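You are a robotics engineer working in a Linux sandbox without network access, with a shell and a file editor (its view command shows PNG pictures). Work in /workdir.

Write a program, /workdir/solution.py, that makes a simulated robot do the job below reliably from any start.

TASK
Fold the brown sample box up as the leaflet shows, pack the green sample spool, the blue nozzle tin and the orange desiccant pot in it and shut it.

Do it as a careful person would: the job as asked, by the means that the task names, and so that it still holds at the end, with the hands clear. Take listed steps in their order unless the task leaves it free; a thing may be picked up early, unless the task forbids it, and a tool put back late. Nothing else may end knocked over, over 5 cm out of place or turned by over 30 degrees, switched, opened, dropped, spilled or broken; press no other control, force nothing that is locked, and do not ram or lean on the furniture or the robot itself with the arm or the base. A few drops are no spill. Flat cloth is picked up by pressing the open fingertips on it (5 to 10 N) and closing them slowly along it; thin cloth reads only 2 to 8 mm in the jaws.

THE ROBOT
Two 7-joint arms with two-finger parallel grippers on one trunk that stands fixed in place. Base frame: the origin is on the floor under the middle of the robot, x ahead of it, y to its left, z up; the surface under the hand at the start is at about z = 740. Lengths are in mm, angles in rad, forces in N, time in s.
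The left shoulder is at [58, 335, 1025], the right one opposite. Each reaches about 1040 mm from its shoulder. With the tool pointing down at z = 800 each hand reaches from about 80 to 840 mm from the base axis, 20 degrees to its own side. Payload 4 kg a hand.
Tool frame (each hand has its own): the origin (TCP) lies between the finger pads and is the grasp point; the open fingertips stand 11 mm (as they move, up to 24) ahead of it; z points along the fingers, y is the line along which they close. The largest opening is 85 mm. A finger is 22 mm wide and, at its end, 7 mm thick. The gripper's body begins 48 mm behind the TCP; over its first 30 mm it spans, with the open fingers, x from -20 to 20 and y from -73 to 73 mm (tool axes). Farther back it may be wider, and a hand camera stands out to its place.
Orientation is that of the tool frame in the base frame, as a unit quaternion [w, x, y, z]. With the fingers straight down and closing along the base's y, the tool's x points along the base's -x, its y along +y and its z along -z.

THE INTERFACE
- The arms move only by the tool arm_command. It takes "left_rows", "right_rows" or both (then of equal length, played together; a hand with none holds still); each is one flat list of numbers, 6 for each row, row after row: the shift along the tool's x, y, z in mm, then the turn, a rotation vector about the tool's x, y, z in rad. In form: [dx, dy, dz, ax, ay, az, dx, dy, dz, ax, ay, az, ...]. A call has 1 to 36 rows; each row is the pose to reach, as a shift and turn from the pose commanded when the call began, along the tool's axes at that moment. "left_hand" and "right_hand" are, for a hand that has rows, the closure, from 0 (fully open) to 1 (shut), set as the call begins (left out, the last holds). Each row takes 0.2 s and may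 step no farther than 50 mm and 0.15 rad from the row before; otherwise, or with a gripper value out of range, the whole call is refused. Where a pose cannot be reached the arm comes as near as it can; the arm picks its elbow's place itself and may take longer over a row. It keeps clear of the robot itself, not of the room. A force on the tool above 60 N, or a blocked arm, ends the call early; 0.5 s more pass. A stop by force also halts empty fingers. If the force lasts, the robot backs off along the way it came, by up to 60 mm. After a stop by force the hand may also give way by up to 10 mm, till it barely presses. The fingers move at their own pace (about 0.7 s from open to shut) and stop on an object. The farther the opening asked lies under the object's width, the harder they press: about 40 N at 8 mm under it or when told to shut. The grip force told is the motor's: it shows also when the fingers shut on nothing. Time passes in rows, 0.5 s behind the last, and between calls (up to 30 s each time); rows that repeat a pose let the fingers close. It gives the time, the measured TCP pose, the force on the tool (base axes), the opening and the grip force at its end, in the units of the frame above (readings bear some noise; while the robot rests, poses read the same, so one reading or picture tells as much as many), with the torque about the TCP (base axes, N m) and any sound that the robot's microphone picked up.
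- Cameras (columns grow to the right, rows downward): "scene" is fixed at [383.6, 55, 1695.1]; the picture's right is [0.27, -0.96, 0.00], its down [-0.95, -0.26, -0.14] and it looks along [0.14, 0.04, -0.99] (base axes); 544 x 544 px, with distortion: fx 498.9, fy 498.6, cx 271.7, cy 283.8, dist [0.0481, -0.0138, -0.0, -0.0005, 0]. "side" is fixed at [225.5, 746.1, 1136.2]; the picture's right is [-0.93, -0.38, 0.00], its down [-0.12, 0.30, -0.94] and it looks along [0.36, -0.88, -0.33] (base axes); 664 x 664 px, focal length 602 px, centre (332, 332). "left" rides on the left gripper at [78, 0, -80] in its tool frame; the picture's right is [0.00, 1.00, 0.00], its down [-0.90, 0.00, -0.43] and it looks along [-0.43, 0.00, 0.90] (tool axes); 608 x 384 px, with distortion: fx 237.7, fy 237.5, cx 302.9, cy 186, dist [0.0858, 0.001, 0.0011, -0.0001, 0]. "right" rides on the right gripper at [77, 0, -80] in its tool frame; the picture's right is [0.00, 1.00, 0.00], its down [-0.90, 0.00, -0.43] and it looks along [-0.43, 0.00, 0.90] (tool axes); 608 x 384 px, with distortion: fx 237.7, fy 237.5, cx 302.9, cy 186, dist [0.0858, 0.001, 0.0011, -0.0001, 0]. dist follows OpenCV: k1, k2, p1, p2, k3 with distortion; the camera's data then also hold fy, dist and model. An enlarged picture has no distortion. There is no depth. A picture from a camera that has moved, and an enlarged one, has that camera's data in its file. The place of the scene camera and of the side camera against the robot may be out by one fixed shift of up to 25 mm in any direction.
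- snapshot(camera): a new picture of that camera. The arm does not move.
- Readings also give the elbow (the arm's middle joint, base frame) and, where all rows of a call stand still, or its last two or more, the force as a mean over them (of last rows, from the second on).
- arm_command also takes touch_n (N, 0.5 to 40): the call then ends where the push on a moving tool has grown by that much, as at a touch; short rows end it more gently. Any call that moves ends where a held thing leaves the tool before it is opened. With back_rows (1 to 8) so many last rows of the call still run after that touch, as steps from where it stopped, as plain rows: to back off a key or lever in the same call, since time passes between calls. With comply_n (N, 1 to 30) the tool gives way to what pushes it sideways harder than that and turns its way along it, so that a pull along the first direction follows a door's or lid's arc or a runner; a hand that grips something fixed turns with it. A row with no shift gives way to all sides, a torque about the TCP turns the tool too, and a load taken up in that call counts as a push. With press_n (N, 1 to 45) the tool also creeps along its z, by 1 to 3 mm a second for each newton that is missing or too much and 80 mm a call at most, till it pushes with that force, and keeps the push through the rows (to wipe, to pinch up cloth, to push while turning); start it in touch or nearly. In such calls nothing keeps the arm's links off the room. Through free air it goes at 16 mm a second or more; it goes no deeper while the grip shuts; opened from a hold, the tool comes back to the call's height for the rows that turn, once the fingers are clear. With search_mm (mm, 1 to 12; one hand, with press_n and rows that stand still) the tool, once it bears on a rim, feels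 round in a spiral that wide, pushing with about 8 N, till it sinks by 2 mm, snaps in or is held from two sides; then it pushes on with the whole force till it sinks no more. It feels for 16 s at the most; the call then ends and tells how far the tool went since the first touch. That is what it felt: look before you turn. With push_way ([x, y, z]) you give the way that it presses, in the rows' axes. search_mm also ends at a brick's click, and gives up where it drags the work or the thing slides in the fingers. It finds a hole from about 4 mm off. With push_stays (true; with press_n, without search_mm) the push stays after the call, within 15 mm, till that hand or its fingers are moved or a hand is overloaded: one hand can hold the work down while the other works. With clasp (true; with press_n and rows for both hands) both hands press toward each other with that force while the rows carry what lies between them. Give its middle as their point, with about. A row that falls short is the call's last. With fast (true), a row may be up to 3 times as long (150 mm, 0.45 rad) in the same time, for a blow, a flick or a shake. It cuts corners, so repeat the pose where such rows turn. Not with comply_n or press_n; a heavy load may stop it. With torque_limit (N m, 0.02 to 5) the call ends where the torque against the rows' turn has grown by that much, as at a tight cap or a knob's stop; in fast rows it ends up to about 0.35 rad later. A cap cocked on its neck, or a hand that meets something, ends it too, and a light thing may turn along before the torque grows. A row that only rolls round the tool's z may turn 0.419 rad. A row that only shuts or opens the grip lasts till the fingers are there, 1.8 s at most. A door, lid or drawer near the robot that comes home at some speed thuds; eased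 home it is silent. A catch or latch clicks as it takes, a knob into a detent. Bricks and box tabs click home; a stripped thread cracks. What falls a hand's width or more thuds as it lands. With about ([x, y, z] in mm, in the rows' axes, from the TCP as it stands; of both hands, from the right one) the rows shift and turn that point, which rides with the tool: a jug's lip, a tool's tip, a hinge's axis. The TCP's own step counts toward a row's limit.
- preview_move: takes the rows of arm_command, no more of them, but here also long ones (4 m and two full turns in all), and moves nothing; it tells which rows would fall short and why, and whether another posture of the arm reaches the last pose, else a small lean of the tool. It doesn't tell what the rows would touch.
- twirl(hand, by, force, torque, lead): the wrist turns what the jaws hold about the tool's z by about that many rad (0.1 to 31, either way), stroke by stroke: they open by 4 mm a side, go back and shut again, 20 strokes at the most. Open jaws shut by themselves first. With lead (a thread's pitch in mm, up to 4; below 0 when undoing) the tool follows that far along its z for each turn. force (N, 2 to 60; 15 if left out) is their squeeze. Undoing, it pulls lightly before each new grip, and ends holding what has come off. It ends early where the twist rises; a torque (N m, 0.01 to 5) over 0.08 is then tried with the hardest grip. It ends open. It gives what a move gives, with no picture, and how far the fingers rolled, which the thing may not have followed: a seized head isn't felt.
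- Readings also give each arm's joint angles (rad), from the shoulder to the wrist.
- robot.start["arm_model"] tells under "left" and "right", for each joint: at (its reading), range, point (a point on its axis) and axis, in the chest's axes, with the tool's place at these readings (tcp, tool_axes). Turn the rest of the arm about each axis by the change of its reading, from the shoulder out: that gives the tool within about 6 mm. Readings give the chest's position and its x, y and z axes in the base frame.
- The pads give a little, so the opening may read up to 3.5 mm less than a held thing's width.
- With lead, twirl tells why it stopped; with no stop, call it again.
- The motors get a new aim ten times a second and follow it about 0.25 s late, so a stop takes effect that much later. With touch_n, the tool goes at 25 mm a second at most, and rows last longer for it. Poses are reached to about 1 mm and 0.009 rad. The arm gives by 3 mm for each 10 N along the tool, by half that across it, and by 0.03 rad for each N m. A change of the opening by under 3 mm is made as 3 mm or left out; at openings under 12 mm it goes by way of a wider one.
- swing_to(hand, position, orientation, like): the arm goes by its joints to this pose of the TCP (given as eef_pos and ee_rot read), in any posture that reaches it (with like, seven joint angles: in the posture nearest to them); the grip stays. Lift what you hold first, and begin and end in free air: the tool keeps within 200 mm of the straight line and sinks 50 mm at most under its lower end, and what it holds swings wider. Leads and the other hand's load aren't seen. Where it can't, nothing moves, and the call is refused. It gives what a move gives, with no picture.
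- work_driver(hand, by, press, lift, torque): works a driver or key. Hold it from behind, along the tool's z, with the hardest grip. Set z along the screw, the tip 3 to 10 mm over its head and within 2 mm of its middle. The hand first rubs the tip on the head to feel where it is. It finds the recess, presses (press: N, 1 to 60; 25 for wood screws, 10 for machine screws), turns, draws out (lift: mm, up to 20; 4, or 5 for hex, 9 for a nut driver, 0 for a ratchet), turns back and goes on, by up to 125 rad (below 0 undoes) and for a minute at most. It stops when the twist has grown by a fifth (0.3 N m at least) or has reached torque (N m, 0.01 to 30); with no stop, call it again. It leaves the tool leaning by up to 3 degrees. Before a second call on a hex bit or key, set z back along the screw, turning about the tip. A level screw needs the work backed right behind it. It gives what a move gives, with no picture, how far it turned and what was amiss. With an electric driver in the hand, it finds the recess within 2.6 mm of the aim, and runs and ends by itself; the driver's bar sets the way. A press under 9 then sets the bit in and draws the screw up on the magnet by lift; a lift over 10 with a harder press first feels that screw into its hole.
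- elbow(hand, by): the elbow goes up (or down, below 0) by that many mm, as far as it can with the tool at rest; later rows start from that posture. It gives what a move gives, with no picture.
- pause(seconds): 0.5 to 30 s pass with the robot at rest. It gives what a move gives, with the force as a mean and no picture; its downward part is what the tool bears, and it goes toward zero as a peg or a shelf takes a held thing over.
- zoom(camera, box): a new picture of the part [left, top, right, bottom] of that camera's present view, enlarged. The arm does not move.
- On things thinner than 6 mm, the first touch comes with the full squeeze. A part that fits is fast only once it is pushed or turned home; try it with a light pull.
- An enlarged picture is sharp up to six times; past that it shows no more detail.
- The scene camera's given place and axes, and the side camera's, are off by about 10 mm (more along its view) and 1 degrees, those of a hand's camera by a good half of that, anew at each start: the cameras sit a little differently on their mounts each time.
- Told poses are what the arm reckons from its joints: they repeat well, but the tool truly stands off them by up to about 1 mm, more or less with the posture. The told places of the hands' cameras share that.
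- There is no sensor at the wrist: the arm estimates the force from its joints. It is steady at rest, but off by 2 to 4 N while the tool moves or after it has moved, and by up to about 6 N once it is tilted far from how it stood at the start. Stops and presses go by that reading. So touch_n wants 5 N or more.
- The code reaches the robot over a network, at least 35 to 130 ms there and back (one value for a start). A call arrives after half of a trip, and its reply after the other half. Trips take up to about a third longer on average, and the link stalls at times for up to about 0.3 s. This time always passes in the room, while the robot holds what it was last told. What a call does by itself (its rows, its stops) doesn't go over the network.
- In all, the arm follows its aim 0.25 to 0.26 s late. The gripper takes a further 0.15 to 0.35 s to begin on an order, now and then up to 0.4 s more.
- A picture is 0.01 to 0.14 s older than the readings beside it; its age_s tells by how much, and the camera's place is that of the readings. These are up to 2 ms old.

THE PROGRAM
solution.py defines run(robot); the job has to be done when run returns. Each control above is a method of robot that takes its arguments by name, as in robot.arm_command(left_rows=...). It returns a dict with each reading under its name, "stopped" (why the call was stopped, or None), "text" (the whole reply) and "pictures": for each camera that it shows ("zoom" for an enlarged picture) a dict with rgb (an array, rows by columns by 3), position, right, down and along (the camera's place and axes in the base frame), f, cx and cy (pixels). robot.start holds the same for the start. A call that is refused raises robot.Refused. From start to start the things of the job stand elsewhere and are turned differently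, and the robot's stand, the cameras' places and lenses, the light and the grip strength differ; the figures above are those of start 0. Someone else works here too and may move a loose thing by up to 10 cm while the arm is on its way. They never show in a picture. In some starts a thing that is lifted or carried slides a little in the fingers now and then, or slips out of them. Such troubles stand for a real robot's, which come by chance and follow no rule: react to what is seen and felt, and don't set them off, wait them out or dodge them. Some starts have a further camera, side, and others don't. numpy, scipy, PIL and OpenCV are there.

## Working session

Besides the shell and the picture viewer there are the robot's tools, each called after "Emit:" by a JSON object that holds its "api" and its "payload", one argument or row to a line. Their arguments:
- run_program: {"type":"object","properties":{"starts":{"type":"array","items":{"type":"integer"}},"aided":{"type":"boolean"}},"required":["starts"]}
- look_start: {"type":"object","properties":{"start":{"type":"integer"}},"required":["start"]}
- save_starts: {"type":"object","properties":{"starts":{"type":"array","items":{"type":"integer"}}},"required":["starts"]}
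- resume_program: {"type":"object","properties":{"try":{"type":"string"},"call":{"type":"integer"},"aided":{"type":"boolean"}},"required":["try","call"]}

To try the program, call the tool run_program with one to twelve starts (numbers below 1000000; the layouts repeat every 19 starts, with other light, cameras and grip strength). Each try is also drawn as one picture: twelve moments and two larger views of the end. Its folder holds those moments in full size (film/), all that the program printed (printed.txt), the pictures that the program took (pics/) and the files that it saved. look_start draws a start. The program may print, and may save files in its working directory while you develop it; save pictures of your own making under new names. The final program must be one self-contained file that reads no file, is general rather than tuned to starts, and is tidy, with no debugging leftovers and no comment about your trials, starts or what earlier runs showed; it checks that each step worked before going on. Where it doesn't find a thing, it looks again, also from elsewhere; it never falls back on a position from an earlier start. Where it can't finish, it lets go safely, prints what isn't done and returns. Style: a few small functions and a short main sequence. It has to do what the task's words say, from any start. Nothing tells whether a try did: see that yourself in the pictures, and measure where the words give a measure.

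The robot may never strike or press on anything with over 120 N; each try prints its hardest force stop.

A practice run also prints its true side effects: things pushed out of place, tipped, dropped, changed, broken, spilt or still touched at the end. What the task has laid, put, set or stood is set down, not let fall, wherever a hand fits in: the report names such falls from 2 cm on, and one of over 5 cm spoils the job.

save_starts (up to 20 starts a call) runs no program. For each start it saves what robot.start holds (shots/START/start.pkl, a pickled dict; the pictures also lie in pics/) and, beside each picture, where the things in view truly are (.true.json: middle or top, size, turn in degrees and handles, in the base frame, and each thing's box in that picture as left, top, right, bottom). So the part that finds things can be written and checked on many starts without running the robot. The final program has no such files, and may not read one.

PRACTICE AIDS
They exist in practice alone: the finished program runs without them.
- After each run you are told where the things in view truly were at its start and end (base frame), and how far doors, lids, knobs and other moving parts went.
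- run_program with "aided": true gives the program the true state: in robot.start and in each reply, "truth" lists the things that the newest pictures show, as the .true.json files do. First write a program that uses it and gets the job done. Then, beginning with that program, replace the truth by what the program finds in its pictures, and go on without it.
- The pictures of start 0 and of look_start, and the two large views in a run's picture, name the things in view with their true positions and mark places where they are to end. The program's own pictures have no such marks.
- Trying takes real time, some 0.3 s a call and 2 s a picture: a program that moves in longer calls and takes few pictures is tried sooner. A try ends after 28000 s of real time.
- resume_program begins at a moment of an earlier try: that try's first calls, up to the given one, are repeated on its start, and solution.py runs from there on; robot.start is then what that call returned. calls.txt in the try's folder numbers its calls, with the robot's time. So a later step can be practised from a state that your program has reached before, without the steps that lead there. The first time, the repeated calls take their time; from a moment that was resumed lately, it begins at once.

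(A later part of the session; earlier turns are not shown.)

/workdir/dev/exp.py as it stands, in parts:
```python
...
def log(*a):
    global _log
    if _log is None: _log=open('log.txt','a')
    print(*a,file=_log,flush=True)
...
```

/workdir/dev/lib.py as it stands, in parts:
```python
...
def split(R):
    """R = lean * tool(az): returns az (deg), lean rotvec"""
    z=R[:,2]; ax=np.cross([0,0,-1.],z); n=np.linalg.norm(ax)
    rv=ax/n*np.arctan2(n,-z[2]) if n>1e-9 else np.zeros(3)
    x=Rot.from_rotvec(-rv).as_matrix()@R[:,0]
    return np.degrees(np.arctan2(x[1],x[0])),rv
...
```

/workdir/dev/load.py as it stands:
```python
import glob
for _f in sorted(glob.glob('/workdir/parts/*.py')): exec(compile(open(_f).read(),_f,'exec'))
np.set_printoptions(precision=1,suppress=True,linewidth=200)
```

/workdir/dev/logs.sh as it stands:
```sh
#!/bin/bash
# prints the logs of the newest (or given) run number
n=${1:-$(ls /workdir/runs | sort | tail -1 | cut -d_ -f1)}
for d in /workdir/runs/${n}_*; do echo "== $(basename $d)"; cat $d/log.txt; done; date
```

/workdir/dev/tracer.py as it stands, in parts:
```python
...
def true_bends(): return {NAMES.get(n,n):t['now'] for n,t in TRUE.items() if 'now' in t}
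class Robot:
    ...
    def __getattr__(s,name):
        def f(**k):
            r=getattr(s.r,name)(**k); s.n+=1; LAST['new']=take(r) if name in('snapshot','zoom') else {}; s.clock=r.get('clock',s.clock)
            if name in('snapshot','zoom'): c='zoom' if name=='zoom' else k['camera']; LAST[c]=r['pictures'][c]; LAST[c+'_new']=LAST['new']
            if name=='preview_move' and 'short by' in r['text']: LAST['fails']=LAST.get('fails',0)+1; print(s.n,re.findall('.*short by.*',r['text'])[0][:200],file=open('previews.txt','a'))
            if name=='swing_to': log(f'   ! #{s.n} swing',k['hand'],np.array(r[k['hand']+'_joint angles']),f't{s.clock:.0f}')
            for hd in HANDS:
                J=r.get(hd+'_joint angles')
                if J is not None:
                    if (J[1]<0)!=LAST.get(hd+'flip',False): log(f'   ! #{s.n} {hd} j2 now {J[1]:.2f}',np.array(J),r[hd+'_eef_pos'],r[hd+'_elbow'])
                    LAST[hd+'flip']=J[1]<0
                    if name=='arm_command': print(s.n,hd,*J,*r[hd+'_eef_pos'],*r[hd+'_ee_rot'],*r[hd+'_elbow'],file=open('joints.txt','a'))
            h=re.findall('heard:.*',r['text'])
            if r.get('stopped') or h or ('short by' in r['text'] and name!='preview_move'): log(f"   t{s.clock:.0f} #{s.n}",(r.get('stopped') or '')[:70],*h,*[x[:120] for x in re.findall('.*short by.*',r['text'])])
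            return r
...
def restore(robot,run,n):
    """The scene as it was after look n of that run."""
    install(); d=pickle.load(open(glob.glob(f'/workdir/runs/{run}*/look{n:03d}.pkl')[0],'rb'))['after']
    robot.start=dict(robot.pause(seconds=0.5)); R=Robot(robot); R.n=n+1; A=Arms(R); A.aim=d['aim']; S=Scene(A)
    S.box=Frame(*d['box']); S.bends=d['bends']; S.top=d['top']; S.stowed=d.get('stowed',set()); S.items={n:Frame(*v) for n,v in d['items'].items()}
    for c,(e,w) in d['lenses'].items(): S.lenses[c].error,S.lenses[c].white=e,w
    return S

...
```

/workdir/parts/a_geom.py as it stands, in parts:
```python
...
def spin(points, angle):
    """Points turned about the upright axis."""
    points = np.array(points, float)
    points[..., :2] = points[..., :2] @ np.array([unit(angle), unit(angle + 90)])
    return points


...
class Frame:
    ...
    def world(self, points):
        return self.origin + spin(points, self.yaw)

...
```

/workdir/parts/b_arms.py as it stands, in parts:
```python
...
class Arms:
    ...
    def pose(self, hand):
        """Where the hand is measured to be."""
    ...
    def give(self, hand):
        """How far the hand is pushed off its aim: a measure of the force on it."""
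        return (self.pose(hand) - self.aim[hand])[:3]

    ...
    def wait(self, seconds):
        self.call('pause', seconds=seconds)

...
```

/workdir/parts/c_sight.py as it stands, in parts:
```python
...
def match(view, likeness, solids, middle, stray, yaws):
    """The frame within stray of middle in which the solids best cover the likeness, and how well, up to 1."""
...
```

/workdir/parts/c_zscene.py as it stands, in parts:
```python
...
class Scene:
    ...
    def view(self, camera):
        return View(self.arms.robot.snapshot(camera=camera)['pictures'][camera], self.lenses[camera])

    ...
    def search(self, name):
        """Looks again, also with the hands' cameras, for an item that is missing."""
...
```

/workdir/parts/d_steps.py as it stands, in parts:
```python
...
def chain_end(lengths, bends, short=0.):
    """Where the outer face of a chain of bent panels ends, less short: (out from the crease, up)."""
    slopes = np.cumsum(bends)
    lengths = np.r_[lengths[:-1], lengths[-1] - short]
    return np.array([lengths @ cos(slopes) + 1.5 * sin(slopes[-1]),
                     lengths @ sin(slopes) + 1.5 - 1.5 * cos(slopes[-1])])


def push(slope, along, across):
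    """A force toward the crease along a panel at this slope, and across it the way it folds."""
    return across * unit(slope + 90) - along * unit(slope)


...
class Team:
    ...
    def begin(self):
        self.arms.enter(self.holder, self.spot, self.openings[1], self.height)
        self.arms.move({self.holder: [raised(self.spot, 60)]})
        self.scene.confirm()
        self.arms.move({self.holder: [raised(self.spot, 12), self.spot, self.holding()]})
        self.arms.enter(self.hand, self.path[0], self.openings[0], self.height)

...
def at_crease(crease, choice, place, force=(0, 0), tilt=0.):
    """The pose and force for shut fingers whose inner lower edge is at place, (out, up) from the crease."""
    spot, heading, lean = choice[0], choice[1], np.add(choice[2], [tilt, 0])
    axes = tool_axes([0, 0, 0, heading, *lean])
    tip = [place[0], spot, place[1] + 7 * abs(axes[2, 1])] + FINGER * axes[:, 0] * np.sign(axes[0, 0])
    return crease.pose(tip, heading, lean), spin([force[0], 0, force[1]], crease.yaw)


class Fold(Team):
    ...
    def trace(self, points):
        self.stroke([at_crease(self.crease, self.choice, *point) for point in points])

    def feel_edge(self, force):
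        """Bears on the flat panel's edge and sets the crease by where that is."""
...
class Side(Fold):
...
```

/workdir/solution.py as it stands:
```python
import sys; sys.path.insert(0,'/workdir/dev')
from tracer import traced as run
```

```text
truly, at the end (base frame, mm): brown sample box middle [513.0, -43.0, 741.0], turned 0.0 degrees; green sample spool middle [469.0, -32.0, 755.0], turned -158.0 degrees; brown sample box inside top [513.0, -41.0, 743.0], turned 0.0 degrees; blue nozzle tin middle [563.0, -36.0, 753.0], turned -90.0 degrees; orange desiccant pot middle [519.0, -20.0, 757.0], turned 136.0 degrees; brown sample box left front ear middle [447.0, -109.0, 762.0], turned to 89.5 degrees (shut 90.0, open 0.0); brown sample box wall top middle [513.0, -109.0, 782.0], turned to 91.1 degrees (shut 90.0, open 0.0); brown sample box front wall middle [513.0, -112.0, 762.0], turned to 89.3 degrees (shut 90.0, open 0.0); brown sample box inner wall middle [513.0, -105.0, 762.0], turned to 87.9 degrees (shut 90.0, open 0.0); brown sample box lid flap middle [513.0, -101.0, 763.0], turned to 84.8 degrees (shut 90.0, open 0.0); yellow cloth middle [663.0, 529.0, 758.0], its own corners [[591.0, 599.0, 743.0], [661.0, 522.0, 743.0], [788.0, 484.0, 743.0], [594.0, 516.0, 743.0]], 25% lying open; brown sample box left side middle [421.0, -43.0, 762.0], turned to 89.8 degrees (shut 90.0, open 0.0); brown sample box left lid wing middle [426.0, -39.0, 765.0], turned to 90.3 degrees (shut 90.0, open 0.0); brown sample box right front ear middle [579.0, -108.0, 762.0], turned to 89.5 degrees (shut 90.0, open 0.0); brown sample box lid middle [513.0, -36.0, 781.0], turned to 94.6 degrees (shut 90.0, open 0.0); brown sample box left back ear middle [444.0, 23.0,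 762.0], turned to 89.3 degrees (shut 90.0, open 0.0)
truly, parts that move: brown sample box inner wall turns from 90 (shut) to 0 (open) degrees: 0 at the start, 0 to 109.4 on the way, 87.9 at the end; brown sample box wall top turns from 90 (shut) to 0 (open) degrees: -0 at the start, -0 to 97.6 on the way, 91.1 at the end; brown sample box front wall turns from 90 (shut) to 0 (open) degrees: -0 at the start, -0.1 to 90.8 on the way, 89.3 at the end; brown sample box right front ear turns from 90 (shut) to 0 (open) degrees: -0 at the start, -52.4 to 140.7 on the way, 89.5 at the end; brown sample box right back ear turns from 90 (shut) to 0 (open) degrees: 0 at the start, -52.4 to 144.6 on the way, 89.3 at the end; brown sample box right side turns from 90 (shut) to 0 (open) degrees: 0 at the start, 0 to 152.6 on the way, 90.2 at the end; brown sample box left front ear turns from 90 (shut) to 0 (open) degrees: -0 at the start, -52.7 to 148.5 on the way, 89.5 at the end; brown sample box right lid wing turns from 90 (shut) to 0 (open) degrees: 0 at the start, 0 to 165.2 on the way, 97.1 at the end

start 206: the program ran to its end; ended at 715 s after 360 calls; force stops 0; side effects: none; picture: runs/148_start206/film.png
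truly, at the start (base frame, mm): brown sample box middle [452.0, -24.0, 741.0], turned 71.0 degrees; green sample spool middle [558.0, 200.0, 752.0], turned -115.0 degrees; brown sample box inside top [450.0, -23.0, 743.0], turned 71.0 degrees; blue nozzle tin middle [317.0, -205.0, 750.0], turned -99.0 degrees; orange desiccant pot middle [594.0, -218.0, 754.0], turned -19.0 degrees; brown sample box right side middle [489.0, 82.0, 741.0], turned to 0.0 degrees (shut 90.0, open 0.0); brown sample box left front ear middle [501.0, -160.0, 741.0], turned to -0.0 degrees (shut 90.0, open 0.0); brown sample box right front ear middle [575.0, 52.0, 741.0], turned to -0.0 degrees (shut 90.0, open 0.0); brown sample box right back ear middle [405.0, 112.0, 741.0], turned to 0.0 degrees (shut 90.0, open 0.0); brown sample box left side middle [415.0, -129.0, 741.0], turned to 0.0 degrees (shut 90.0, open 0.0); brown sample box wall top middle [559.0, -61.0, 741.0], turned to -0.0 degrees (shut 90.0, open 0.0); brown sample box front wall middle [537.0, -53.0, 741.0], turned to -0.0 degrees (shut 90.0, open 0.0); brown sample box inner wall middle [581.0, -69.0, 741.0], turned to -0.0 degrees (shut 90.0, open 0.0); brown sample box right lid wing middle [319.0, 132.0, 741.0], turned to 0.0 degrees (shut 90.0, open 0.0); brown sample box back wall middle [367.0, 6.0, 741.0], turned to -0.0 degrees (shut 90.0, open 0.0); brown sample box left back ear middle [331.0, -100.0, 741.0], turned to 0.0 degrees (shut 90.0, open 0.0)
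truly, at the end (base frame, mm): brown sample box middle [466.0, -42.0, 741.0], turned -1.0 degrees; green sample spool middle [420.0, -33.0, 755.0], turned 169.0 degrees; brown sample box inside top [466.0, -41.0, 743.0], turned -1.0 degrees; blue nozzle tin middle [515.0, -37.0, 753.0], turned -91.0 degrees; orange desiccant pot middle [469.0, -22.0, 757.0], turned -81.0 degrees; yellow cloth middle [512.0, 529.0, 758.0], its own corners [[441.0, 600.0, 743.0], [511.0, 522.0, 743.0], [637.0, 484.0, 743.0], [444.0, 516.0, 743.0]], 25% lying open; brown sample box left front ear middle [400.0, -108.0, 762.0], turned to 89.5 degrees (shut 90.0, open 0.0); brown sample box wall top middle [466.0, -108.0, 782.0], turned to 91.6 degrees (shut 90.0, open 0.0); brown sample box front wall middle [465.0, -112.0, 762.0], turned to 89.3 degrees (shut 90.0, open 0.0); brown sample box inner wall middle [466.0, -104.0, 762.0], turned to 87.4 degrees (shut 90.0, open 0.0); brown sample box lid flap middle [466.0, -100.0, 764.0], turned to 85.5 degrees (shut 90.0, open 0.0); ring gear middle [529.0, -672.0, 754.0], turned -108.0 degrees; brown sample box right front ear middle [531.0, -109.0, 762.0], turned to 89.5 degrees (shut 90.0, open 0.0); brown sample box left side middle [375.0, -41.0, 762.0], turned to 90.1 degrees (shut 90.0, open 0.0); brown sample box left lid wing middle [379.0, -37.0, 766.0], turned to 89.8 degrees (shut 90.0, open 0.0); brown sample box lid middle [466.0, -35.0, 781.0], turned to 93.9 degrees (shut 90.0, open 0.0)
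truly, parts that move: brown sample box right side turns from 90 (shut) to 0 (open) degrees: 0 at the start, 0 to 153.1 on the way, 90.1 at the end; brown sample box left front ear turns from 90 (shut) to 0 (open) degrees: -0 at the start, -58.9 to 150.3 on the way, 89.5 at the end; brown sample box right front ear turns from 90 (shut) to 0 (open) degrees: -0 at the start, -54 to 143 on the way, 89.5 at the end; brown sample box right back ear turns from 90 (shut) to 0 (open) degrees: 0 at the start, -54 to 143 on the way, 89.3 at the end; brown sample box left side turns from 90 (shut) to 0 (open) degrees: 0 at the start, 0 to 154.5 on the way, 90.1 at the end; brown sample box wall top turns from 90 (shut) to 0 (open) degrees: -0 at the start, -0 to 97.8 on the way, 91.6 at the end; brown sample box front wall turns from 90 (shut) to 0 (open) degrees: -0 at the start, -0.2 to 90.7 on the way, 89.3 at the end; brown sample box inner wall turns from 90 (shut) to 0 (open) degrees: -0 at the start, -0 to 108.9 on the way, 87.4 at the end

start 207: the program ran to its end; ended at 684 s after 333 calls; force stops 0; side effects: none; picture: runs/148_start207/film.png
truly, at the start (base frame, mm): brown sample box middle [584.0, 142.0, 741.0], turned -89.0 degrees; green sample spool middle [589.0, 334.0, 752.0], turned 142.0 degrees; brown sample box inside top [586.0, 142.0, 743.0], turned -89.0 degrees; blue nozzle tin middle [570.0, -69.0, 750.0], turned 164.0 degrees; orange desiccant pot middle [666.0, -74.0, 754.0], turned -5.0 degrees; brown sample box left front ear middle [491.0, 253.0, 741.0], turned to -0.0 degrees (shut 90.0, open 0.0); brown sample box left side middle [582.0, 254.0, 741.0], turned to 0.0 degrees (shut 90.0, open 0.0); brown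 sample box front wall middle [494.0, 141.0, 741.0], turned to -0.0 degrees (shut 90.0, open 0.0); brown sample box wall top middle [470.0, 140.0, 741.0], turned to -0.0 degrees (shut 90.0, open 0.0); brown sample box inner wall middle [447.0, 140.0, 741.0], turned to 0.0 degrees (shut 90.0, open 0.0); brown sample box right front ear middle [494.0, 29.0, 741.0], turned to -0.0 degrees (shut 90.0, open 0.0); brown sample box right side middle [586.0, 30.0, 741.0], turned to 0.0 degrees (shut 90.0, open 0.0); brown sample box left back ear middle [671.0, 255.0, 741.0], turned to 0.0 degrees (shut 90.0, open 0.0); brown sample box back wall middle [674.0, 143.0, 741.0], turned to -0.0 degrees (shut 90.0, open 0.0); brown sample box right back ear middle [675.0, 31.0, 741.0], turned to 0.0 degrees (shut 90.0, open 0.0); brown sample box left lid wing middle [759.0, 247.0, 741.0], turned to 0.0 degrees (shut 90.0, open 0.0)
truly, at the end (base frame, mm): brown sample box middle [516.0, -40.0, 741.0], turned 0.0 degrees; green sample spool middle [470.0, -29.0, 755.0], turned -142.0 degrees; brown sample box inside top [516.0, -38.0, 743.0], turned 0.0 degrees; blue nozzle tin middle [568.0, -33.0, 753.0], turned -91.0 degrees; orange desiccant pot middle [524.0, -18.0, 757.0], turned 26.0 degrees; brown sample box left front ear middle [451.0, -106.0, 762.0], turned to 89.5 degrees (shut 90.0, open 0.0); brown sample box wall top middle [517.0, -106.0, 782.0], turned to 91.6 degrees (shut 90.0, open 0.0); brown sample box front wall middle [517.0, -109.0, 762.0], turned to 89.3 degrees (shut 90.0, open 0.0); brown sample box inner wall middle [517.0, -102.0, 762.0], turned to 87.4 degrees (shut 90.0, open 0.0); brown sample box lid flap middle [517.0, -98.0, 761.0], turned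 to 84.2 degrees (shut 90.0, open 0.0); ring gear middle [679.0, -572.0, 754.0], turned -108.0 degrees; brown sample box left side middle [425.0, -40.0, 762.0], turned to 89.9 degrees (shut 90.0, open 0.0); brown sample box left lid wing middle [429.0, -35.0, 764.0], turned to 90.0 degrees (shut 90.0, open 0.0); brown sample box right front ear middle [582.0, -105.0, 762.0], turned to 89.5 degrees (shut 90.0, open 0.0); planet carrier middle [719.0, -446.0, 758.0], turned -81.0 degrees; brown sample box left back ear middle [448.0, 26.0, 762.0], turned to 89.3 degrees (shut 90.0, open 0.0)
truly, parts that move: brown sample box left front ear turns from 90 (shut) to 0 (open) degrees: -0 at the start, -48.8 to 142.7 on the way, 89.5 at the end; brown sample box left side turns from 90 (shut) to 0 (open) degrees: 0 at the start, 0 to 151.7 on the way, 89.9 at the end; brown sample box front wall turns from 90 (shut) to 0 (open) degrees: -0 at the start, -0.1 to 90.9 on the way, 89.3 at the end; brown sample box wall top turns from 90 (shut) to 0 (open) degrees: -0 at the start, -0 to 98.7 on the way, 91.6 at the end; brown sample box inner wall turns from 90 (shut) to 0 (open) degrees: 0 at the start, 0 to 108.1 on the way, 87.4 at the end; brown sample box right front ear turns from 90 (shut) to 0 (open) degrees: -0 at the start, -48 to 143.2 on the way, 89.5 at the end; brown sample box right side turns from 90 (shut) to 0 (open) degrees: 0 at the start, 0 to 151.5 on the way, 89.9 at the end; brown sample box left back ear turns from 90 (shut) to 0 (open) degrees: 0 at the start, -48.7 to 142.7 on the way, 89.3 at the end

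start 208: the program ran to its end; ended at 722 s after 348 calls; force stops 0; side effects: none; picture: runs/148_start208/film.png
truly, at the start (base frame, mm): brown sample box middle [546.0, 101.0, 741.0], turned -88.0 degrees; green sample spool middle [656.0, 259.0, 752.0], turned -142.0 degrees; brown sample box inside top [548.0, 101.0, 743.0], turned -88.0 degrees; blue nozzle tin middle [453.0, -133.0, 750.0], turned -108.0 degrees; orange desiccant pot middle [558.0, -109.0, 754.0], turned 159.0 degrees; brown sample box left side middle [542.0, 213.0, 741.0], turned to 0.0 degrees (shut 90.0, open 0.0); brown sample box left front ear middle [451.0, 210.0, 741.0], turned to -0.0 degrees (shut 90.0, open 0.0); brown sample box left back ear middle [631.0, 216.0, 741.0], turned to 0.0 degrees (shut 90.0, open 0.0); brown sample box front wall middle [456.0, 98.0, 741.0], turned to -0.0 degrees (shut 90.0, open 0.0); brown sample box right front ear middle [458.0, -13.0, 741.0], turned to -0.0 degrees (shut 90.0, open 0.0); brown sample box wall top middle [432.0, 98.0, 741.0], turned to -0.0 degrees (shut 90.0, open 0.0); brown sample box left lid wing middle [719.0, 209.0, 741.0], turned to 0.0 degrees (shut 90.0, open 0.0); brown sample box back wall middle [636.0, 104.0, 741.0], turned to -0.0 degrees (shut 90.0, open 0.0); brown sample box inner wall middle [409.0, 97.0, 741.0], turned to 0.0 degrees (shut 90.0, open 0.0); brown sample box right side middle [549.0, -11.0, 741.0], turned to 0.0 degrees (shut 90.0, open 0.0); brown sample box lid middle [720.0, 107.0, 741.0], turned to -0.0 degrees (shut 90.0, open 0.0)
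truly, at the end (base frame, mm): brown sample box middle [493.0, -43.0, 741.0], turned 2.0 degrees; green sample spool middle [448.0, -33.0, 755.0], turned -66.0 degrees; brown sample box inside top [492.0, -41.0, 743.0], turned 2.0 degrees; blue nozzle tin middle [544.0, -35.0, 753.0], turned -89.0 degrees; orange desiccant pot middle [497.0, -21.0, 757.0], turned -113.0 degrees; brown sample box left front ear middle [429.0, -111.0, 762.0], turned to 89.5 degrees (shut 90.0, open 0.0); brown sample box wall top middle [494.0, -109.0, 782.0], turned to 91.4 degrees (shut 90.0, open 0.0); brown sample box front wall middle [495.0, -112.0, 762.0], turned to 89.3 degrees (shut 90.0, open 0.0); yellow cloth middle [613.0, 579.0, 758.0], its own corners [[541.0, 649.0, 743.0], [611.0, 572.0, 743.0], [738.0, 534.0, 743.0], [544.0, 566.0, 743.0]], 25% lying open; brown sample box inner wall middle [494.0, -105.0, 762.0], turned to 87.7 degrees (shut 90.0, open 0.0); brown sample box lid flap middle [494.0, -101.0, 766.0], turned to 86.0 degrees (shut 90.0, open 0.0); planet carrier middle [669.0, -496.0, 758.0], turned -81.0 degrees; brown sample box left side middle [401.0, -46.0, 762.0], turned to 90.3 degrees (shut 90.0, open 0.0); brown sample box right front ear middle [560.0, -107.0, 762.0], turned to 89.5 degrees (shut 90.0, open 0.0); brown sample box left lid wing middle [405.0, -41.0, 767.0], turned to 89.2 degrees (shut 90.0, open 0.0); brown sample box lid middle [492.0, -36.0, 782.0], turned to 93.4 degrees (shut 90.0, open 0.0)
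truly, parts that move: brown sample box left side turns from 90 (shut) to 0 (open) degrees: 0 at the start, 0 to 154.4 on the way, 90.3 at the end; brown sample box left front ear turns from 90 (shut) to 0 (open) degrees: -0 at the start, -58.4 to 142.5 on the way, 89.5 at the end; brown sample box left back ear turns from 90 (shut) to 0 (open) degrees: 0 at the start, -58.3 to 146 on the way, 89.3 at the end; brown sample box front wall turns from 90 (shut) to 0 (open) degrees: -0 at the start, -0.2 to 90.8 on the way, 89.3 at the end; brown sample box right front ear turns from 90 (shut) to 0 (open) degrees: -0 at the start, -56.1 to 149.2 on the way, 89.5 at the end; brown sample box wall top turns from 90 (shut) to 0 (open) degrees: -0 at the start, -0.1 to 98.2 on the way, 91.4 at the end; brown sample box left lid wing turns from 90 (shut) to 0 (open) degrees: 0 at the start, -0.1 to 154.1 on the way, 89.2 at the end; brown sample box back wall turns from 90 (shut) to 0 (open) degrees: -0 at the start, -0.3 to 90.7 on the way, 86.9 at the end

start 209: the program ran to its end; ended at 652 s after 336 calls; force stops 0; side effects: none; picture: runs/148_start209/film.png
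truly, at the start (base frame, mm): brown sample box middle [439.0, 18.0, 741.0], turned -63.0 degrees; green sample spool middle [587.0, 281.0, 752.0], turned -4.0 degrees; brown sample box inside top [440.0, 19.0, 743.0], turned -63.0 degrees; blue nozzle tin middle [418.0, -199.0, 750.0], turned 10.0 degrees; orange desiccant pot middle [666.0, -98.0, 754.0], turned 102.0 degrees; brown sample box left lid wing middle [550.0, 189.0, 741.0], turned to 0.0 degrees (shut 90.0, open 0.0); brown sample box left back ear middle [468.0, 158.0, 741.0], turned to 0.0 degrees (shut 90.0, open 0.0); brown sample box lid middle [594.0, 96.0, 741.0], turned to -0.0 degrees (shut 90.0, open 0.0); brown sample box back wall middle [519.0, 58.0, 741.0], turned to -0.0 degrees (shut 90.0, open 0.0); brown sample box left side middle [388.0, 118.0, 741.0], turned to 0.0 degrees (shut 90.0, open 0.0); brown sample box lid flap middle [666.0, 132.0, 741.0], turned to 0.0 degrees (shut 90.0, open 0.0); brown sample box right lid wing middle [643.0, 6.0, 741.0], turned to 0.0 degrees (shut 90.0, open 0.0); brown sample box left front ear middle [307.0, 77.0, 741.0], turned to -0.0 degrees (shut 90.0, open 0.0); brown sample box right back ear middle [569.0, -42.0, 741.0], turned to 0.0 degrees (shut 90.0, open 0.0); brown sample box right front ear middle [408.0, -123.0, 741.0], turned to -0.0 degrees (shut 90.0, open 0.0); brown sample box right side middle [489.0, -82.0, 741.0], turned to 0.0 degrees (shut 90.0, open 0.0)
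truly, at the end (base frame, mm): brown sample box middle [492.0, -46.0, 741.0], turned 1.0 degrees; green sample spool middle [444.0, -37.0, 755.0], turned 57.0 degrees; brown sample box inside top [492.0, -44.0, 743.0], turned 1.0 degrees; blue nozzle tin middle [542.0, -40.0, 753.0], turned 89.0 degrees; orange desiccant pot middle [496.0, -25.0, 757.0], turned 177.0 degrees; yellow cloth middle [562.0, 529.0, 758.0], its own corners [[491.0, 600.0, 743.0], [561.0, 522.0, 743.0], [687.0, 484.0, 743.0], [494.0, 516.0, 743.0]], 25% lying open; brown sample box left front ear middle [427.0, -113.0, 762.0], turned to 89.5 degrees (shut 90.0, open 0.0); brown sample box wall top middle [492.0, -112.0, 782.0], turned to 92.9 degrees (shut 90.0, open 0.0); brown sample box front wall middle [492.0, -115.0, 762.0], turned to 89.3 degrees (shut 90.0, open 0.0); planet carrier middle [619.0, -546.0, 758.0], turned -81.0 degrees; brown sample box inner wall middle [492.0, -108.0, 762.0], turned to 86.1 degrees (shut 90.0, open 0.0); brown sample box lid flap middle [492.0, -104.0, 765.0], turned to 85.8 degrees (shut 90.0, open 0.0); ring gear middle [579.0, -672.0, 754.0], turned -108.0 degrees; brown sample box right front ear middle [558.0, -111.0, 762.0], turned to 89.5 degrees (shut 90.0, open 0.0); brown sample box left side middle [400.0, -47.0, 762.0], turned to 90.5 degrees (shut 90.0, open 0.0); brown sample box left lid wing middle [405.0, -42.0, 767.0], turned to 90.3 degrees (shut 90.0, open 0.0)
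truly, parts that move: brown sample box left lid wing turns from 90 (shut) to 0 (open) degrees: 0 at the start, -0.1 to 155.5 on the way, 90.3 at the end; brown sample box left back ear turns from 90 (shut) to 0 (open) degrees: 0 at the start, -63.2 to 148.7 on the way, 89.3 at the end; brown sample box lid turns from 90 (shut) to 0 (open) degrees: -0 at the start, -2.3 to 93.6 on the way, 93.6 at the end; brown sample box back wall turns from 90 (shut) to 0 (open) degrees: -0 at the start, -0.2 to 90.7 on the way, 87 at the end; brown sample box left side turns from 90 (shut) to 0 (open) degrees: 0 at the start, 0 to 155.8 on the way, 90.5 at the end; brown sample box lid flap turns from 90 (shut) to 0 (open) degrees: 0 at the start, 0 to 102 on the way, 85.8 at the end; brown sample box right lid wing turns from 90 (shut) to 0 (open) degrees: 0 at the start, 0 to 162.7 on the way, 95.2 at the end; brown sample box left front ear turns from 90 (shut) to 0 (open) degrees: -0 at the start, -63.3 to 148.7 on the way, 89.5 at the end
```

```bash
cd /workdir; cat > dev/brief.py <<'E'
"""One line a run: retries, slips, refusals, stops."""
import sys,glob,re
for d in sorted(glob.glob(f'/workdir/runs/{sys.argv[1]}_*')):
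    out=[]; step=''
    for l in open(d+'/log.txt'):
        if re.match('[A-Z][a-z]+ ',l) and 'previews' in l:
            step=l.split()[0]; n=int(re.search(r'refused (\d+)',l)[1]); full=l.strip()
            if n: out.append(f'{step}:ref{n}')
            if step=='Wing' and 'Wing' not in ' '.join(o for o in out if o.startswith('[')): out.append('['+re.sub(r'previews refused \d+ |  ',' ',full)[:60]+']')
        elif 'slip ->' in l: out.append(f'{step}:SLIP(z{z})')
        elif 'edge z' in l: z=l.split()[2]+l.split()[-1]
        elif 'NOT DONE' in l: out.append(f'{step}:NOTDONE')
        elif re.match(r'   t\d+',l) and 'click' not in l: out.append(f'{step}:'+re.sub(r'\s+',' ',l)[:95])
        elif 'swing' in l or 'j2 now' in l: out.append(f'{step}:'+l.split()[2]+l.split()[3])
        elif l.startswith('  !') and 'folded, packed' not in l: out.append(l.strip()[:60])
    print(d.split('/')[-1],' '.join(out))
E
python3 dev/brief.py 148; cat runs/148*/previews.txt | sed 's/.*(row [0-9]*: //; s/short by.*//' | sort | uniq -c
```

```text
148_start200 [Wing right 11  (0, 0, (0, 12)) room 34 hold [ 70. 187.] [-90] Wing:SLIP(z-0.8on) Wing: t494 #248 right hand out of reach, approached as far as the arm can: row 2 (row 2: the arm wou Flap:swingright
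148_start201 Side:SLIP(z0.2on) Lock: t324 #149 stopped in row 3 (left hand): the held thing left the tool; the comman  Pack:swingright [Wing right 11  (0, 0, (0, 12)) room 32 hold [ 70. 187.] [-90] Wing:SLIP(z-0.5over)
148_start202 [Wing right 12  (0, 0, (0, 12)) room 29 hold [ 70. 187.] [-90] Wing: t465 #231 right hand out of reach, approached as far as the arm can: row 2 (row 2: the arm wou
148_start203 [Wing right 11  (0, 0, (0, 12)) room 33 hold [ 70. 187.] [-90] Wing:SLIP(z-0.4over)
148_start204 Side:SLIP(z-0.1on) Side:SLIP(z-0.3on) Side:SLIP(z0.0on) ! Side: no edge where the panel should end Side:NOTDONE Front:SLIP(z-0.5over) Front:SLIP(z-0.8over) Front:SLIP(z-0.3over) ! Front: the edge slips off the fingers Front:NOTDONE Lock: t433 #210 stopped in row 4 (left hand): the held thing left the tool; the comman  [Wing right 11  (0, 0, (0, 12)) room 33 hold [ 70. 187.] [-90] Wing:SLIP(z-0.8on) Flap:SLIP(z-0.1on)
148_start205 Lock: t317 #141 stopped in row 3 (left hand): the held thing left the tool; the comman  Wing:ref3 [Wing left 13  (12, 0, (0, 0)) room 41 hold [ 70. 160.] [ 90.]
148_start206 Side:SLIP(z0.4on) Side:SLIP(z0.4on) Side:SLIP(z2.2on) ! Side: no edge where the panel should end Side:NOTDONE Lock: t353 #168 stopped in row 3 (right hand): the held thing left the tool; the comma  [Wing right 11  (0, 0, (0, 12)) room 36 hold [ 70. 187.] [-90] Wing:SLIP(z-0.5on) Flap:swingright
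148_start207 Side:SLIP(z0.0on) Lock: t334 #149 stopped in row 3 (right hand): the held thing left the tool; the comma  [Wing right 12  (0, 0, (0, 12)) room 29 hold [ 70. 187.] [-90]
148_start208 [Wing right 11  (0, 0, (0, 12)) room 33 hold [ 70. 187.] [-90] Wing:SLIP(z-0.6over) Flap:SLIP(z-0.1on)
148_start209 [Wing right 11  (0, 0, (0, 12)) room 32 hold [ 70. 187.] [-90] Wing:SLIP(z-0.4on) Wing:SLIP(z-0.2on)
      3 the arm would meet the other arm; 
```

```bash
cd /workdir && for s in 204 206 201; do echo == $s; grep -v hover runs/148_start$s/log.txt | head -$((s==204?42:s==206?20:10)) | cut -c1-170; done; grep -h "out of reach" runs/148*/log.txt | cut -c1-200; sed -n '/^Wing/,/look/p' runs/148_start20[09]/log.txt | cut -c1-150| head -30
```

```text
== 204
  look t34 #22 box [506.7  13.4 -95. ] err [-0.2 -2.3 -0. ] 
Slide  left 3 previews refused 0 
  look t82 #39 box [490.1  13.9 -95.1] err [ 0.3 -1.9 -0.1] 
Side  left 7 previews refused 0 (0, 0, (0, 0)) room 27 hold [55.  0.] [-5.  0.  0.]
   edge z -0.1 give [11.5 -1.1  1.8] on
  look t126 #61 box [489.9  13.5 -95.1] err [-0.3 -2.1 -0.1] LFE=-27~-24 LS=89~88 LBE=-27~-24
Side  right 8 previews refused 0 (0, 0, (0, 0)) room 27 hold [-55.  -0.] [-5.  0.  0.]
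   edge z -0.1 give [10.6 -0.7  1. ] on
   slip -> again with 18.0
   edge z -0.3 give [15.1 -0.4  0.5] on
   slip -> again with 21.0
   edge z 0.0 give [17.  -0.1  0.4] on
   slip -> again with 21.0
  ! Side: no edge where the panel should end
  look t171 #90 box [489.3  11.7 -95.3] err [ 0.5 -2.7 -0.3] RS=44~44 RBE=0~-12 RFE=0~-12
  NOT DONE
Side  right 9 previews refused 0 (-30, 0, (0, 0)) room 27 hold [-55. -30.] [-5.  0.  0.]
  look t204 #106 box [489.2  11.8 -95.3] err [ 0.4 -2.8 -0.3] RS=89~88 RBE=-25~-24 RFE=-25~-24
Ears  left 10 previews refused 0 (135, array([-7.1, -7.1])) room 29 hold [50. 25.] [-5.  0.  0.]
  look t255 #125 box [489.3  12.  -95.3] err [ 0.3 -2.6 -0.3] LFE=81~86 LBE=86~86
Ears  right 10 previews refused 0 (90, (0, 0)) room 32 hold [-50.   0.] [85.  1. 10.]
  look t306 #144 box [488.6  12.4 -95.4] err [ 0.8 -2.3 -0.4] RBE=-25~86 RFE=84~86
Front  right 15 previews refused 0 (0, 0, (0, 12)) room 32 hold [-0. 45.] [40.  8.  6.]
   edge z -0.5 give [8.2 1.4 0.2] over
   slip -> again with 18.0
   edge z -0.8 give [12.3  0.8 -0.4] over
   slip -> again with 21.0
   edge z -0.3 give [14.5  1.2 -0.2] over
   slip -> again with 21.0
   edge z -0.7 give [13.6  1.2 -0.6] over
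  ! Front: the edge slips off the fingers
  look t355 #173 box [492.2  11.5 -95.5] err [ 0.6 -1.7  0.5] RBE=88 fw=1~0 top=-1~0 iw=-1~0
  NOT DONE
Front  left 15 previews refused 0 (0, 0, (0, 0)) room 30 hold [-0. 45.] [-50.  13. -15.]
   edge z -1.6 give [ 9.1 -0.7 -1.2] over
  look t409 #198 box [493.3  11.6 -95.5] err [ 0.6 -1.7  0.5] LS=85 fw=50~49 top=24~24 iw=4~7
Lock  left 19 previews refused 0 (-35, -90, -10) room 36 hold [36. 45.] [-50.   6.  -8.]
   t433 #210 stopped in row 4 (left hand): the held thing left the tool; the comman
   t443 #216  heard: click, click
  look t453 #223 box [490.4  10.9 -95. ] err [ 0.2 -1.6  0. ] LFE=90 RFE=90 LS=91 fw=89~90 top=95~84 iw=85~96
Pack green sample spool left 3 previews refused 0 56
  look t479 #237 box [490.4  10.9 -95. ] err [ 0.2 -1.6  0. ] 
== 206
  look t34 #22 box [452.3 -25.5  70.2] err [-1.3 -0.7 -0.8] 
Side  right 8 previews refused 0 (0, 0, (0, 0)) room 27 hold [55.  0.] [-20.   0.   0.]
   edge z 0.4 give [8.3 0.6 0.7] on
   slip -> again with 18.0
   edge z 0.4 give [12.4 -0.6  0.4] on
   slip -> again with 21.0
   edge z 2.2 give [14.3  0.4  1.8] on
   slip -> again with 21.0
  ! Side: no edge where the panel should end
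  look t103 #58 box [451.4 -26.5  70.2] err [-2.3 -1.2 -0.8] LFE=0~-14 LS=45~51 LBE=0~-14
  NOT DONE
Side  right 9 previews refused 0 (-30, 0, (0, 0)) room 27 hold [55. 30.] [-20.   0.   0.]
  look t133 #74 box [451.6 -26.2  70.2] err [-1.9 -1.2 -0.8] LFE=-30~-24 LS=90~88 LBE=-30~-24
Side  left 7 previews refused 0 (0, 0, (0, 0)) room 27 hold [-55.  -0.] [-20.   0.   0.]
   edge z 0.1 give [12.8 -0.4  2.6] on
  look t179 #96 box [451.2 -26.6  70.3] err [-1.5 -0.7 -0.7] RS=89~88 RFE=0~-24 RBE=-26~-24
Ears  right 9 previews refused 0 (270, (0, 0)) room 32 hold [50. -0.] [70.  3.  9.]
  look t227 #115 box [450.6 -26.9  70.2] err [-1.6 -1.2 -0.8] LFE=88~86 RFE=-26 LBE=89~86
Ears  left 10 previews refused 0 (0, array([7.1, 7.1])) room 35 hold [-50.   0.] [-65.   0.   0.]
  look t278 #134 box [450.6 -27.3  70.2] err [-2.  -1.3 -0.8] RFE=-26~86 RBE=83~86
== 201
  look t33 #22 box [ 531.2  -14.5 -107. ] err [-0.9  1.  -0. ] 
Side  left 8 previews refused 0 (0, 0, (0, 0)) room 27 hold [55. -0.] [-17.   0.   0.]
   edge z 0.2 give [12.  -0.8  3.1] on
   slip -> again with 18.0
   edge z 0.2 give [16.1 -1.   3.1] on
  look t110 #55 box [ 531.1  -13.7 -107. ] err [-0.6  1.   0. ] LFE=-23~-24 LS=88~88 LBE=0~-24
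Side  right 9 previews refused 0 (0, 0, (0, 0)) room 27 hold [-55.  -0.] [-17.   0.   0.]
   edge z 0.1 give [10.9 -0.1  0.8] on
  look t154 #77 box [ 530.8  -13.4 -106.9] err [-0.8  0.6  0.1] RS=89~88 RBE=-26~-24 LBE=-24 RFE=-26~-24
Ears  left 10 previews refused 0 (180, array([-7.1, -7.1])) room 35 hold [50. -0.] [-62.   0.   0.]
   t494 #248  right hand out of reach, approached as far as the arm can: row 2 (row 2: the arm would meet the other arm; short by 10.0
   t465 #231  right hand out of reach, approached as far as the arm can: row 2 (row 2: the arm would meet the other arm; short by 18.0
Wing  right 11 previews refused 0 (0, 0, (0, 12)) room 34 hold [ 70. 187.] [-90.   0.   0.]
   edge z -0.8 give [13.2 -0.1  0.2] on
   slip -> again with 18.0
   edge z -0.7 give [15.2 -1.  -0.2] on
   t494 #248  right hand out of reach, approached as far as the arm can: row 2 (row 2: the arm would meet the other arm; short by 10.0
  look t502 #253 box [487.2 -40.5   0. ] err [ 0.2 -1.5  0. ] LW=92~94
Wing  left 12 previews refused 0 (0, 0, (0, 0)) room 31 hold [-48. 160.] [ 90.   0. -10.]
   edge z 0.5 give [15.5  3.9  7.8] on
  look t549 #275 box [488.4 -39.5   1.1] err [-0.6 -1.5  0.1] RW=96~94
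Wing  right 11 previews refused 0 (0, 0, (0, 12)) room 32 hold [ 70. 187.] [-90.   0.   0.]
   edge z -0.4 give [11.8 -0.8  0.5] on
   slip -> again with 18.0
   edge z -0.2 give [14.5 -0.5  0.3] on
   slip -> again with 21.0
   edge z -0.6 give [16.4 -0.3 -0.4] on
  look t470 #245 box [492.  -40.9  -0.8] err [-0.   0.1 -0.8] LW=91~94
Wing  left 12 previews refused 0 (0, 0, (0, 0)) room 30 hold [-48. 160.] [ 89.  -0. -10.]
   edge z -0.1 give [15.  -0.2  7.4] on
  look t516 #267 box [492.5 -40.6   0.3] err [-0.5  0.4 -0.7] RW=96~94
```

```bash
cd /workdir && cat > dev/lifttest.py <<'E'
import tracer
from tracer import *
def probe(S,step,names,lean=0,force=15,down=5,top=45,fine=5,follow=0,ahead=0):
    A=S.arms; R=A.robot; L=step.length; step.choice=(step.choice[0],step.choice[1],(lean,step.choice[2][1]))
    def ang():
        view(R.r,step.crease.world([L/2,step.choice[0],10]),170,'scene'); B=true_bends(); return ' '.join(f'{B[n]:.0f}' for n in names)
    def local(): 
        p=A.pose(step.hand); q=step.crease.local(p[:3]); return np.r_[q[0]-11,q[2],spin(p[4:],-step.crease.yaw)[0]]
    step.feel_edge(force); log(' lean',lean,'force',force,'follow',follow,'start',local())
    for s in np.arange(0,top+1,fine):
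        step.trace([(chain_end(step.lengths,np.multiply(step.shares,s)),push(s,force,min(s/6-2,3)+ahead),-follow*s)])
        g=spin(A.give(step.hand),-step.crease.yaw); log('   ',s,'true',ang(),'tip',local(),'give',g)
        if np.linalg.norm(g)<4: break
    out,up=chain_end(step.lengths,np.multiply(step.shares,s))
    step.trace([((out+10,up+2),),((L+7,up*.7),),((L+7,1),)]); log('  rest',ang())
def run(robot):
    S=restore(robot,'148_start204',61); LAST['zlog']=0
    try:
        step=Side(S,'right'); step.begin()
        probe(S,step,['right side']); probe(S,step,['right side'],force=18)
    except Exception: log(traceback.format_exc())
E
printf "import sys; sys.path.insert(0,'/workdir/dev')\nfrom lifttest import run\n" > solution.py; sed -n 62,90p runs/148_start204/calls.txt | tr '\n' ';'; awk '$2=="right" && $1>66 && $1<88 {print $1,$10,$11,$12}' runs/148_start204/joints.txt
```

```text
62 127.8 s preview_move;63 132.7 s arm_command;64 133.6 s arm_command;65 133.7 s snapshot;66 135.2 s arm_command;67 139.7 s arm_command;68 141.1 s arm_command;69 142.1 s arm_command;70 144.9 s arm_command;71 146.1 s arm_command;72 147.2 s arm_command;73 148.2 s arm_command;74 150.4 s arm_command;75 151.6 s arm_command;76 152.8 s arm_command;77 153.7 s arm_command;78 155.7 s arm_command;79 156.9 s arm_command;80 158.1 s arm_command;81 159.3 s arm_command;82 160.4 s arm_command;83 161.4 s arm_command;84 162.4 s arm_command;85 163.8 s arm_command;86 166.8 s arm_command;87 167.5 s arm_command;88 171.3 s arm_command;89 171.4 s snapshot;90 171.8 s zoom;67 476.5 -137.5 859.2
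68 474.9 -137.5 763.7
69 476.1 -128.8 763.9
70 477.0 -113.7 783.9
71 475.9 -136.2 765.3
72 476.0 -136.4 763.7
73 476.4 -130.4 763.7
74 476.9 -113.8 783.2
75 475.5 -138.3 764.8
76 475.2 -138.8 763.5
77 476.7 -131.7 764.0
78 477.0 -126.4 782.5
79 477.2 -112.8 789.5
80 475.9 -139.5 765.1
81 475.5 -139.3 763.7
82 477.7 -121.5 765.1
83 478.7 -108.7 764.6
84 480.3 -93.4 767.4
85 475.5 -136.4 859.4
86 350.5 -399.8 934.9
87 350.8 -400.1 934.6
```

Emit:
{"api": "resume_program", "payload": {
  "try": "148_start204",
  "call": 61,
  "aided": true
}}

```text
start 204: the program ran to its end; ended at 164 s after 47 calls; force stops 0; side effects: kit box is still touched; picture: runs/149_start204/film.png
truly, at the start (base frame, mm): brown sample box middle [509.0, 13.0, 741.0], turned -95.0 degrees; green sample spool middle [618.0, 219.0, 752.0], turned 55.0 degrees; brown sample box inside top [511.0, 13.0, 743.0], turned -95.0 degrees; blue nozzle tin middle [605.0, -210.0, 750.0], turned 27.0 degrees; orange desiccant pot middle [648.0, -140.0, 754.0], turned 178.0 degrees; brown sample box right side middle [499.0, -98.0, 741.0], turned to 0.0 degrees (shut 90.0, open 0.0); brown sample box right back ear middle [588.0, -106.0, 741.0], turned to 0.0 degrees (shut 90.0, open 0.0); brown sample box left front ear middle [428.0, 133.0, 741.0], turned to -0.0 degrees (shut 90.0, open 0.0); brown sample box right front ear middle [408.0, -90.0, 741.0], turned to -0.0 degrees (shut 90.0, open 0.0); brown sample box left side middle [519.0, 125.0, 741.0], turned to 0.0 degrees (shut 90.0, open 0.0); brown sample box front wall middle [420.0, 21.0, 741.0], turned to -0.0 degrees (shut 90.0, open 0.0); brown sample box wall top middle [396.0, 24.0, 741.0], turned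 to -0.0 degrees (shut 90.0, open 0.0); brown sample box inner wall middle [372.0, 26.0, 741.0], turned to -0.0 degrees (shut 90.0, open 0.0); brown sample box right lid wing middle [676.0, -105.0, 741.0], turned to 0.0 degrees (shut 90.0, open 0.0); brown sample box left back ear middle [608.0, 117.0, 741.0], turned to 0.0 degrees (shut 90.0, open 0.0); brown sample box back wall middle [598.0, 5.0, 741.0], turned to -0.0 degrees (shut 90.0, open 0.0)
truly, at the end (base frame, mm): brown sample box middle [491.0, 12.0, 741.0], turned -95.0 degrees; green sample spool middle [618.0, 219.0, 752.0], turned 55.0 degrees; brown sample box inside top [493.0, 12.0, 743.0], turned -95.0 degrees; blue nozzle tin middle [605.0, -210.0, 750.0], turned 27.0 degrees; orange desiccant pot middle [648.0, -141.0, 754.0], turned 178.0 degrees; brown sample box left side middle [500.0, 103.0, 762.0], turned to 89.0 degrees (shut 90.0, open 0.0); brown sample box right side middle [481.0, -99.0, 747.0], turned to 16.7 degrees (shut 90.0, open 0.0); brown sample box right front ear middle [390.0, -90.0, 747.0], turned to 0.0 degrees (shut 90.0, open 0.0); brown sample box right back ear middle [570.0, -107.0, 747.0], turned to 0.2 degrees (shut 90.0, open 0.0); brown sample box left front ear middle [413.0, 123.0, 762.0], turned to -26.7 degrees (shut 90.0, open 0.0); brown sample box left back ear middle [587.0, 106.0, 762.0], turned to -26.7 degrees (shut 90.0, open 0.0); brown sample box front wall middle [402.0, 20.0, 742.0], turned to 0.2 degrees (shut 90.0, open 0.0); brown sample box back wall middle [581.0, 4.0, 741.0], turned to 0.1 degrees (shut 90.0, open 0.0); brown sample box wall top middle [378.0, 22.0, 742.0], turned to -0.0 degrees (shut 90.0, open 0.0); brown sample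 box inner wall middle [355.0, 25.0, 742.0], turned to -0.0 degrees (shut 90.0, open 0.0); brown sample box lid middle [665.0, -4.0, 742.0], turned to -0.1 degrees (shut 90.0, open 0.0)
truly, parts that move: brown sample box right side turns from 90 (shut) to 0 (open) degrees: 0 at the start, 0 to 43.4 on the way, 16.7 at the end; brown sample box right back ear turns from 90 (shut) to 0 (open) degrees: 0 at the start, 0 to 0.2 on the way, 0.2 at the end; brown sample box left front ear turns from 90 (shut) to 0 (open) degrees: -0 at the start, -55.1 to -0 on the way, -26.7 at the end; brown sample box right front ear turns from 90 (shut) to 0 (open) degrees: -0 at the start, -0 to -0 on the way, 0 at the end; brown sample box left side turns from 90 (shut) to 0 (open) degrees: 0 at the start, 0 to 153.4 on the way, 89 at the end; brown sample box front wall turns from 90 (shut) to 0 (open) degrees: -0 at the start, -0 to 0.2 on the way, 0.2 at the end; brown sample box wall top turns from 90 (shut) to 0 (open) degrees: -0 at the start, -0 to -0 on the way, -0 at the end; brown sample box inner wall turns from 90 (shut) to 0 (open) degrees: -0 at the start, -0 to -0 on the way, -0 at the end
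```

```bash
cd /workdir && dev/logs.sh
```

```text
== 149_start204
 lean 0 force 15 follow 0 start [41.3 -0.2 -1. ]
    0 true 0 tip [41.3 -0.2 -1.2] give [11.4 -1.8 -0.8]
    5 true 3 tip [41.2  2.1 -1.2] give [11.2 -2.  -1.8]
    10 true 8 tip [41.   5.4 -1.2] give [11.2 -1.7 -1.8]
    15 true 12 tip [40.1  8.5 -1.2] give [10.8 -1.5 -2. ]
    20 true 0 tip [26.2 15.5  0. ] give [-2.2 -1.2  1.8]
  rest 0
   slip -> again with 18
 lean 0 force 18 follow 0 start [41.3 -0.2 -1.3]
    0 true 0 tip [41.3 -0.2 -1.4] give [13.7 -0.9 -1.1]
    5 true 3 tip [41.4  1.8 -1.5] give [13.6 -0.6 -2.3]
    10 true 7 tip [41.1  4.7 -1.5] give [13.5 -0.2 -2.5]
    15 true 12 tip [40.3  8.2 -1.5] give [13.2 -0.3 -2.2]
    20 true 16 tip [39.5 11.1 -1.5] give [13.2 -0.1 -2.3]
    25 true 22 tip [38.4 15.  -1.5] give [13.2  0.  -1.4]
    30 true 27 tip [37.  18.6 -1.4] give [13.1 -0.  -0.6]
    35 true 32 tip [35.1 21.7 -1.3] give [12.3  0.6  0.3]
    40 true 39 tip [32.7 25.5 -1.1] give [11.3  0.8  2. ]
    45 true 43 tip [30.6 28.  -1.1] give [10.8  1.1  2.6]
  rest 17
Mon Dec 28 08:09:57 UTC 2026
```

```bash
cd /workdir && cat >> dev/lifttest.py <<'E'
def cycles(S,step,name,trials):
    A=S.arms; R=A.robot; L=step.length; ch=step.choice
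    def ang():
        view(R.r,step.crease.world([L/2,ch[0],10]),170,'scene'); return true_bends()[name]
    step.feel_edge(15); step.trace([((L+7,0),(0,-3))]*2); z0=A.pose(step.hand)[2]-at_crease(step.crease,ch,(L,0))[0][2]; log('table',z0)
    for h,force,lean,aside in trials:
        step.choice=(ch[0],ch[1],(lean,aside)); a=ang()
        if a>1.2:
            step.trace([((L+7,25),),((L-17,25),),((L-17,0),(0,-12)),((L-17,0),(0,-12))]); A.wait(3); step.trace([((L-17,12),),((L+7,12),)]); a=ang()
        zc=L*sin(a); z=z0+zc+h
        step.trace([((L+3,z+1),),((L+3,z),),((L+3,z),)]+[((L,z),(-force,0))]*2)
        got=A.pose(step.hand)[2]-at_crease(step.crease,step.choice,(L,0))[0][2]-z0-zc
        arc=[(chain_end([L],[s])+[0,h],push(s,force,min(s/6-2,3))) for s in np.arange(5,26,5)]
        step.trace(arc); held=np.linalg.norm(A.give(step.hand))>4
        log(f'  h {h} F {force} lean {lean} {aside} rest {a:.1f} got {got:.1f}','held' if held else 'SLIP')
        step.trace(arc[::-1]+[((L+7,z+2),)] if held else [((L+7,20),)])
def run(robot):
    S=restore(robot,'148_start204',61); LAST['zlog']=0
    try:
        step=Side(S,'right'); step.begin()
        cycles(S,step,'right side',[(h,15,0,0) for _ in range(7) for h in (0,0.6,1.2,1.8,-0.6)])
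    except Exception: log(traceback.format_exc())
E
```

```text
(no output)
```

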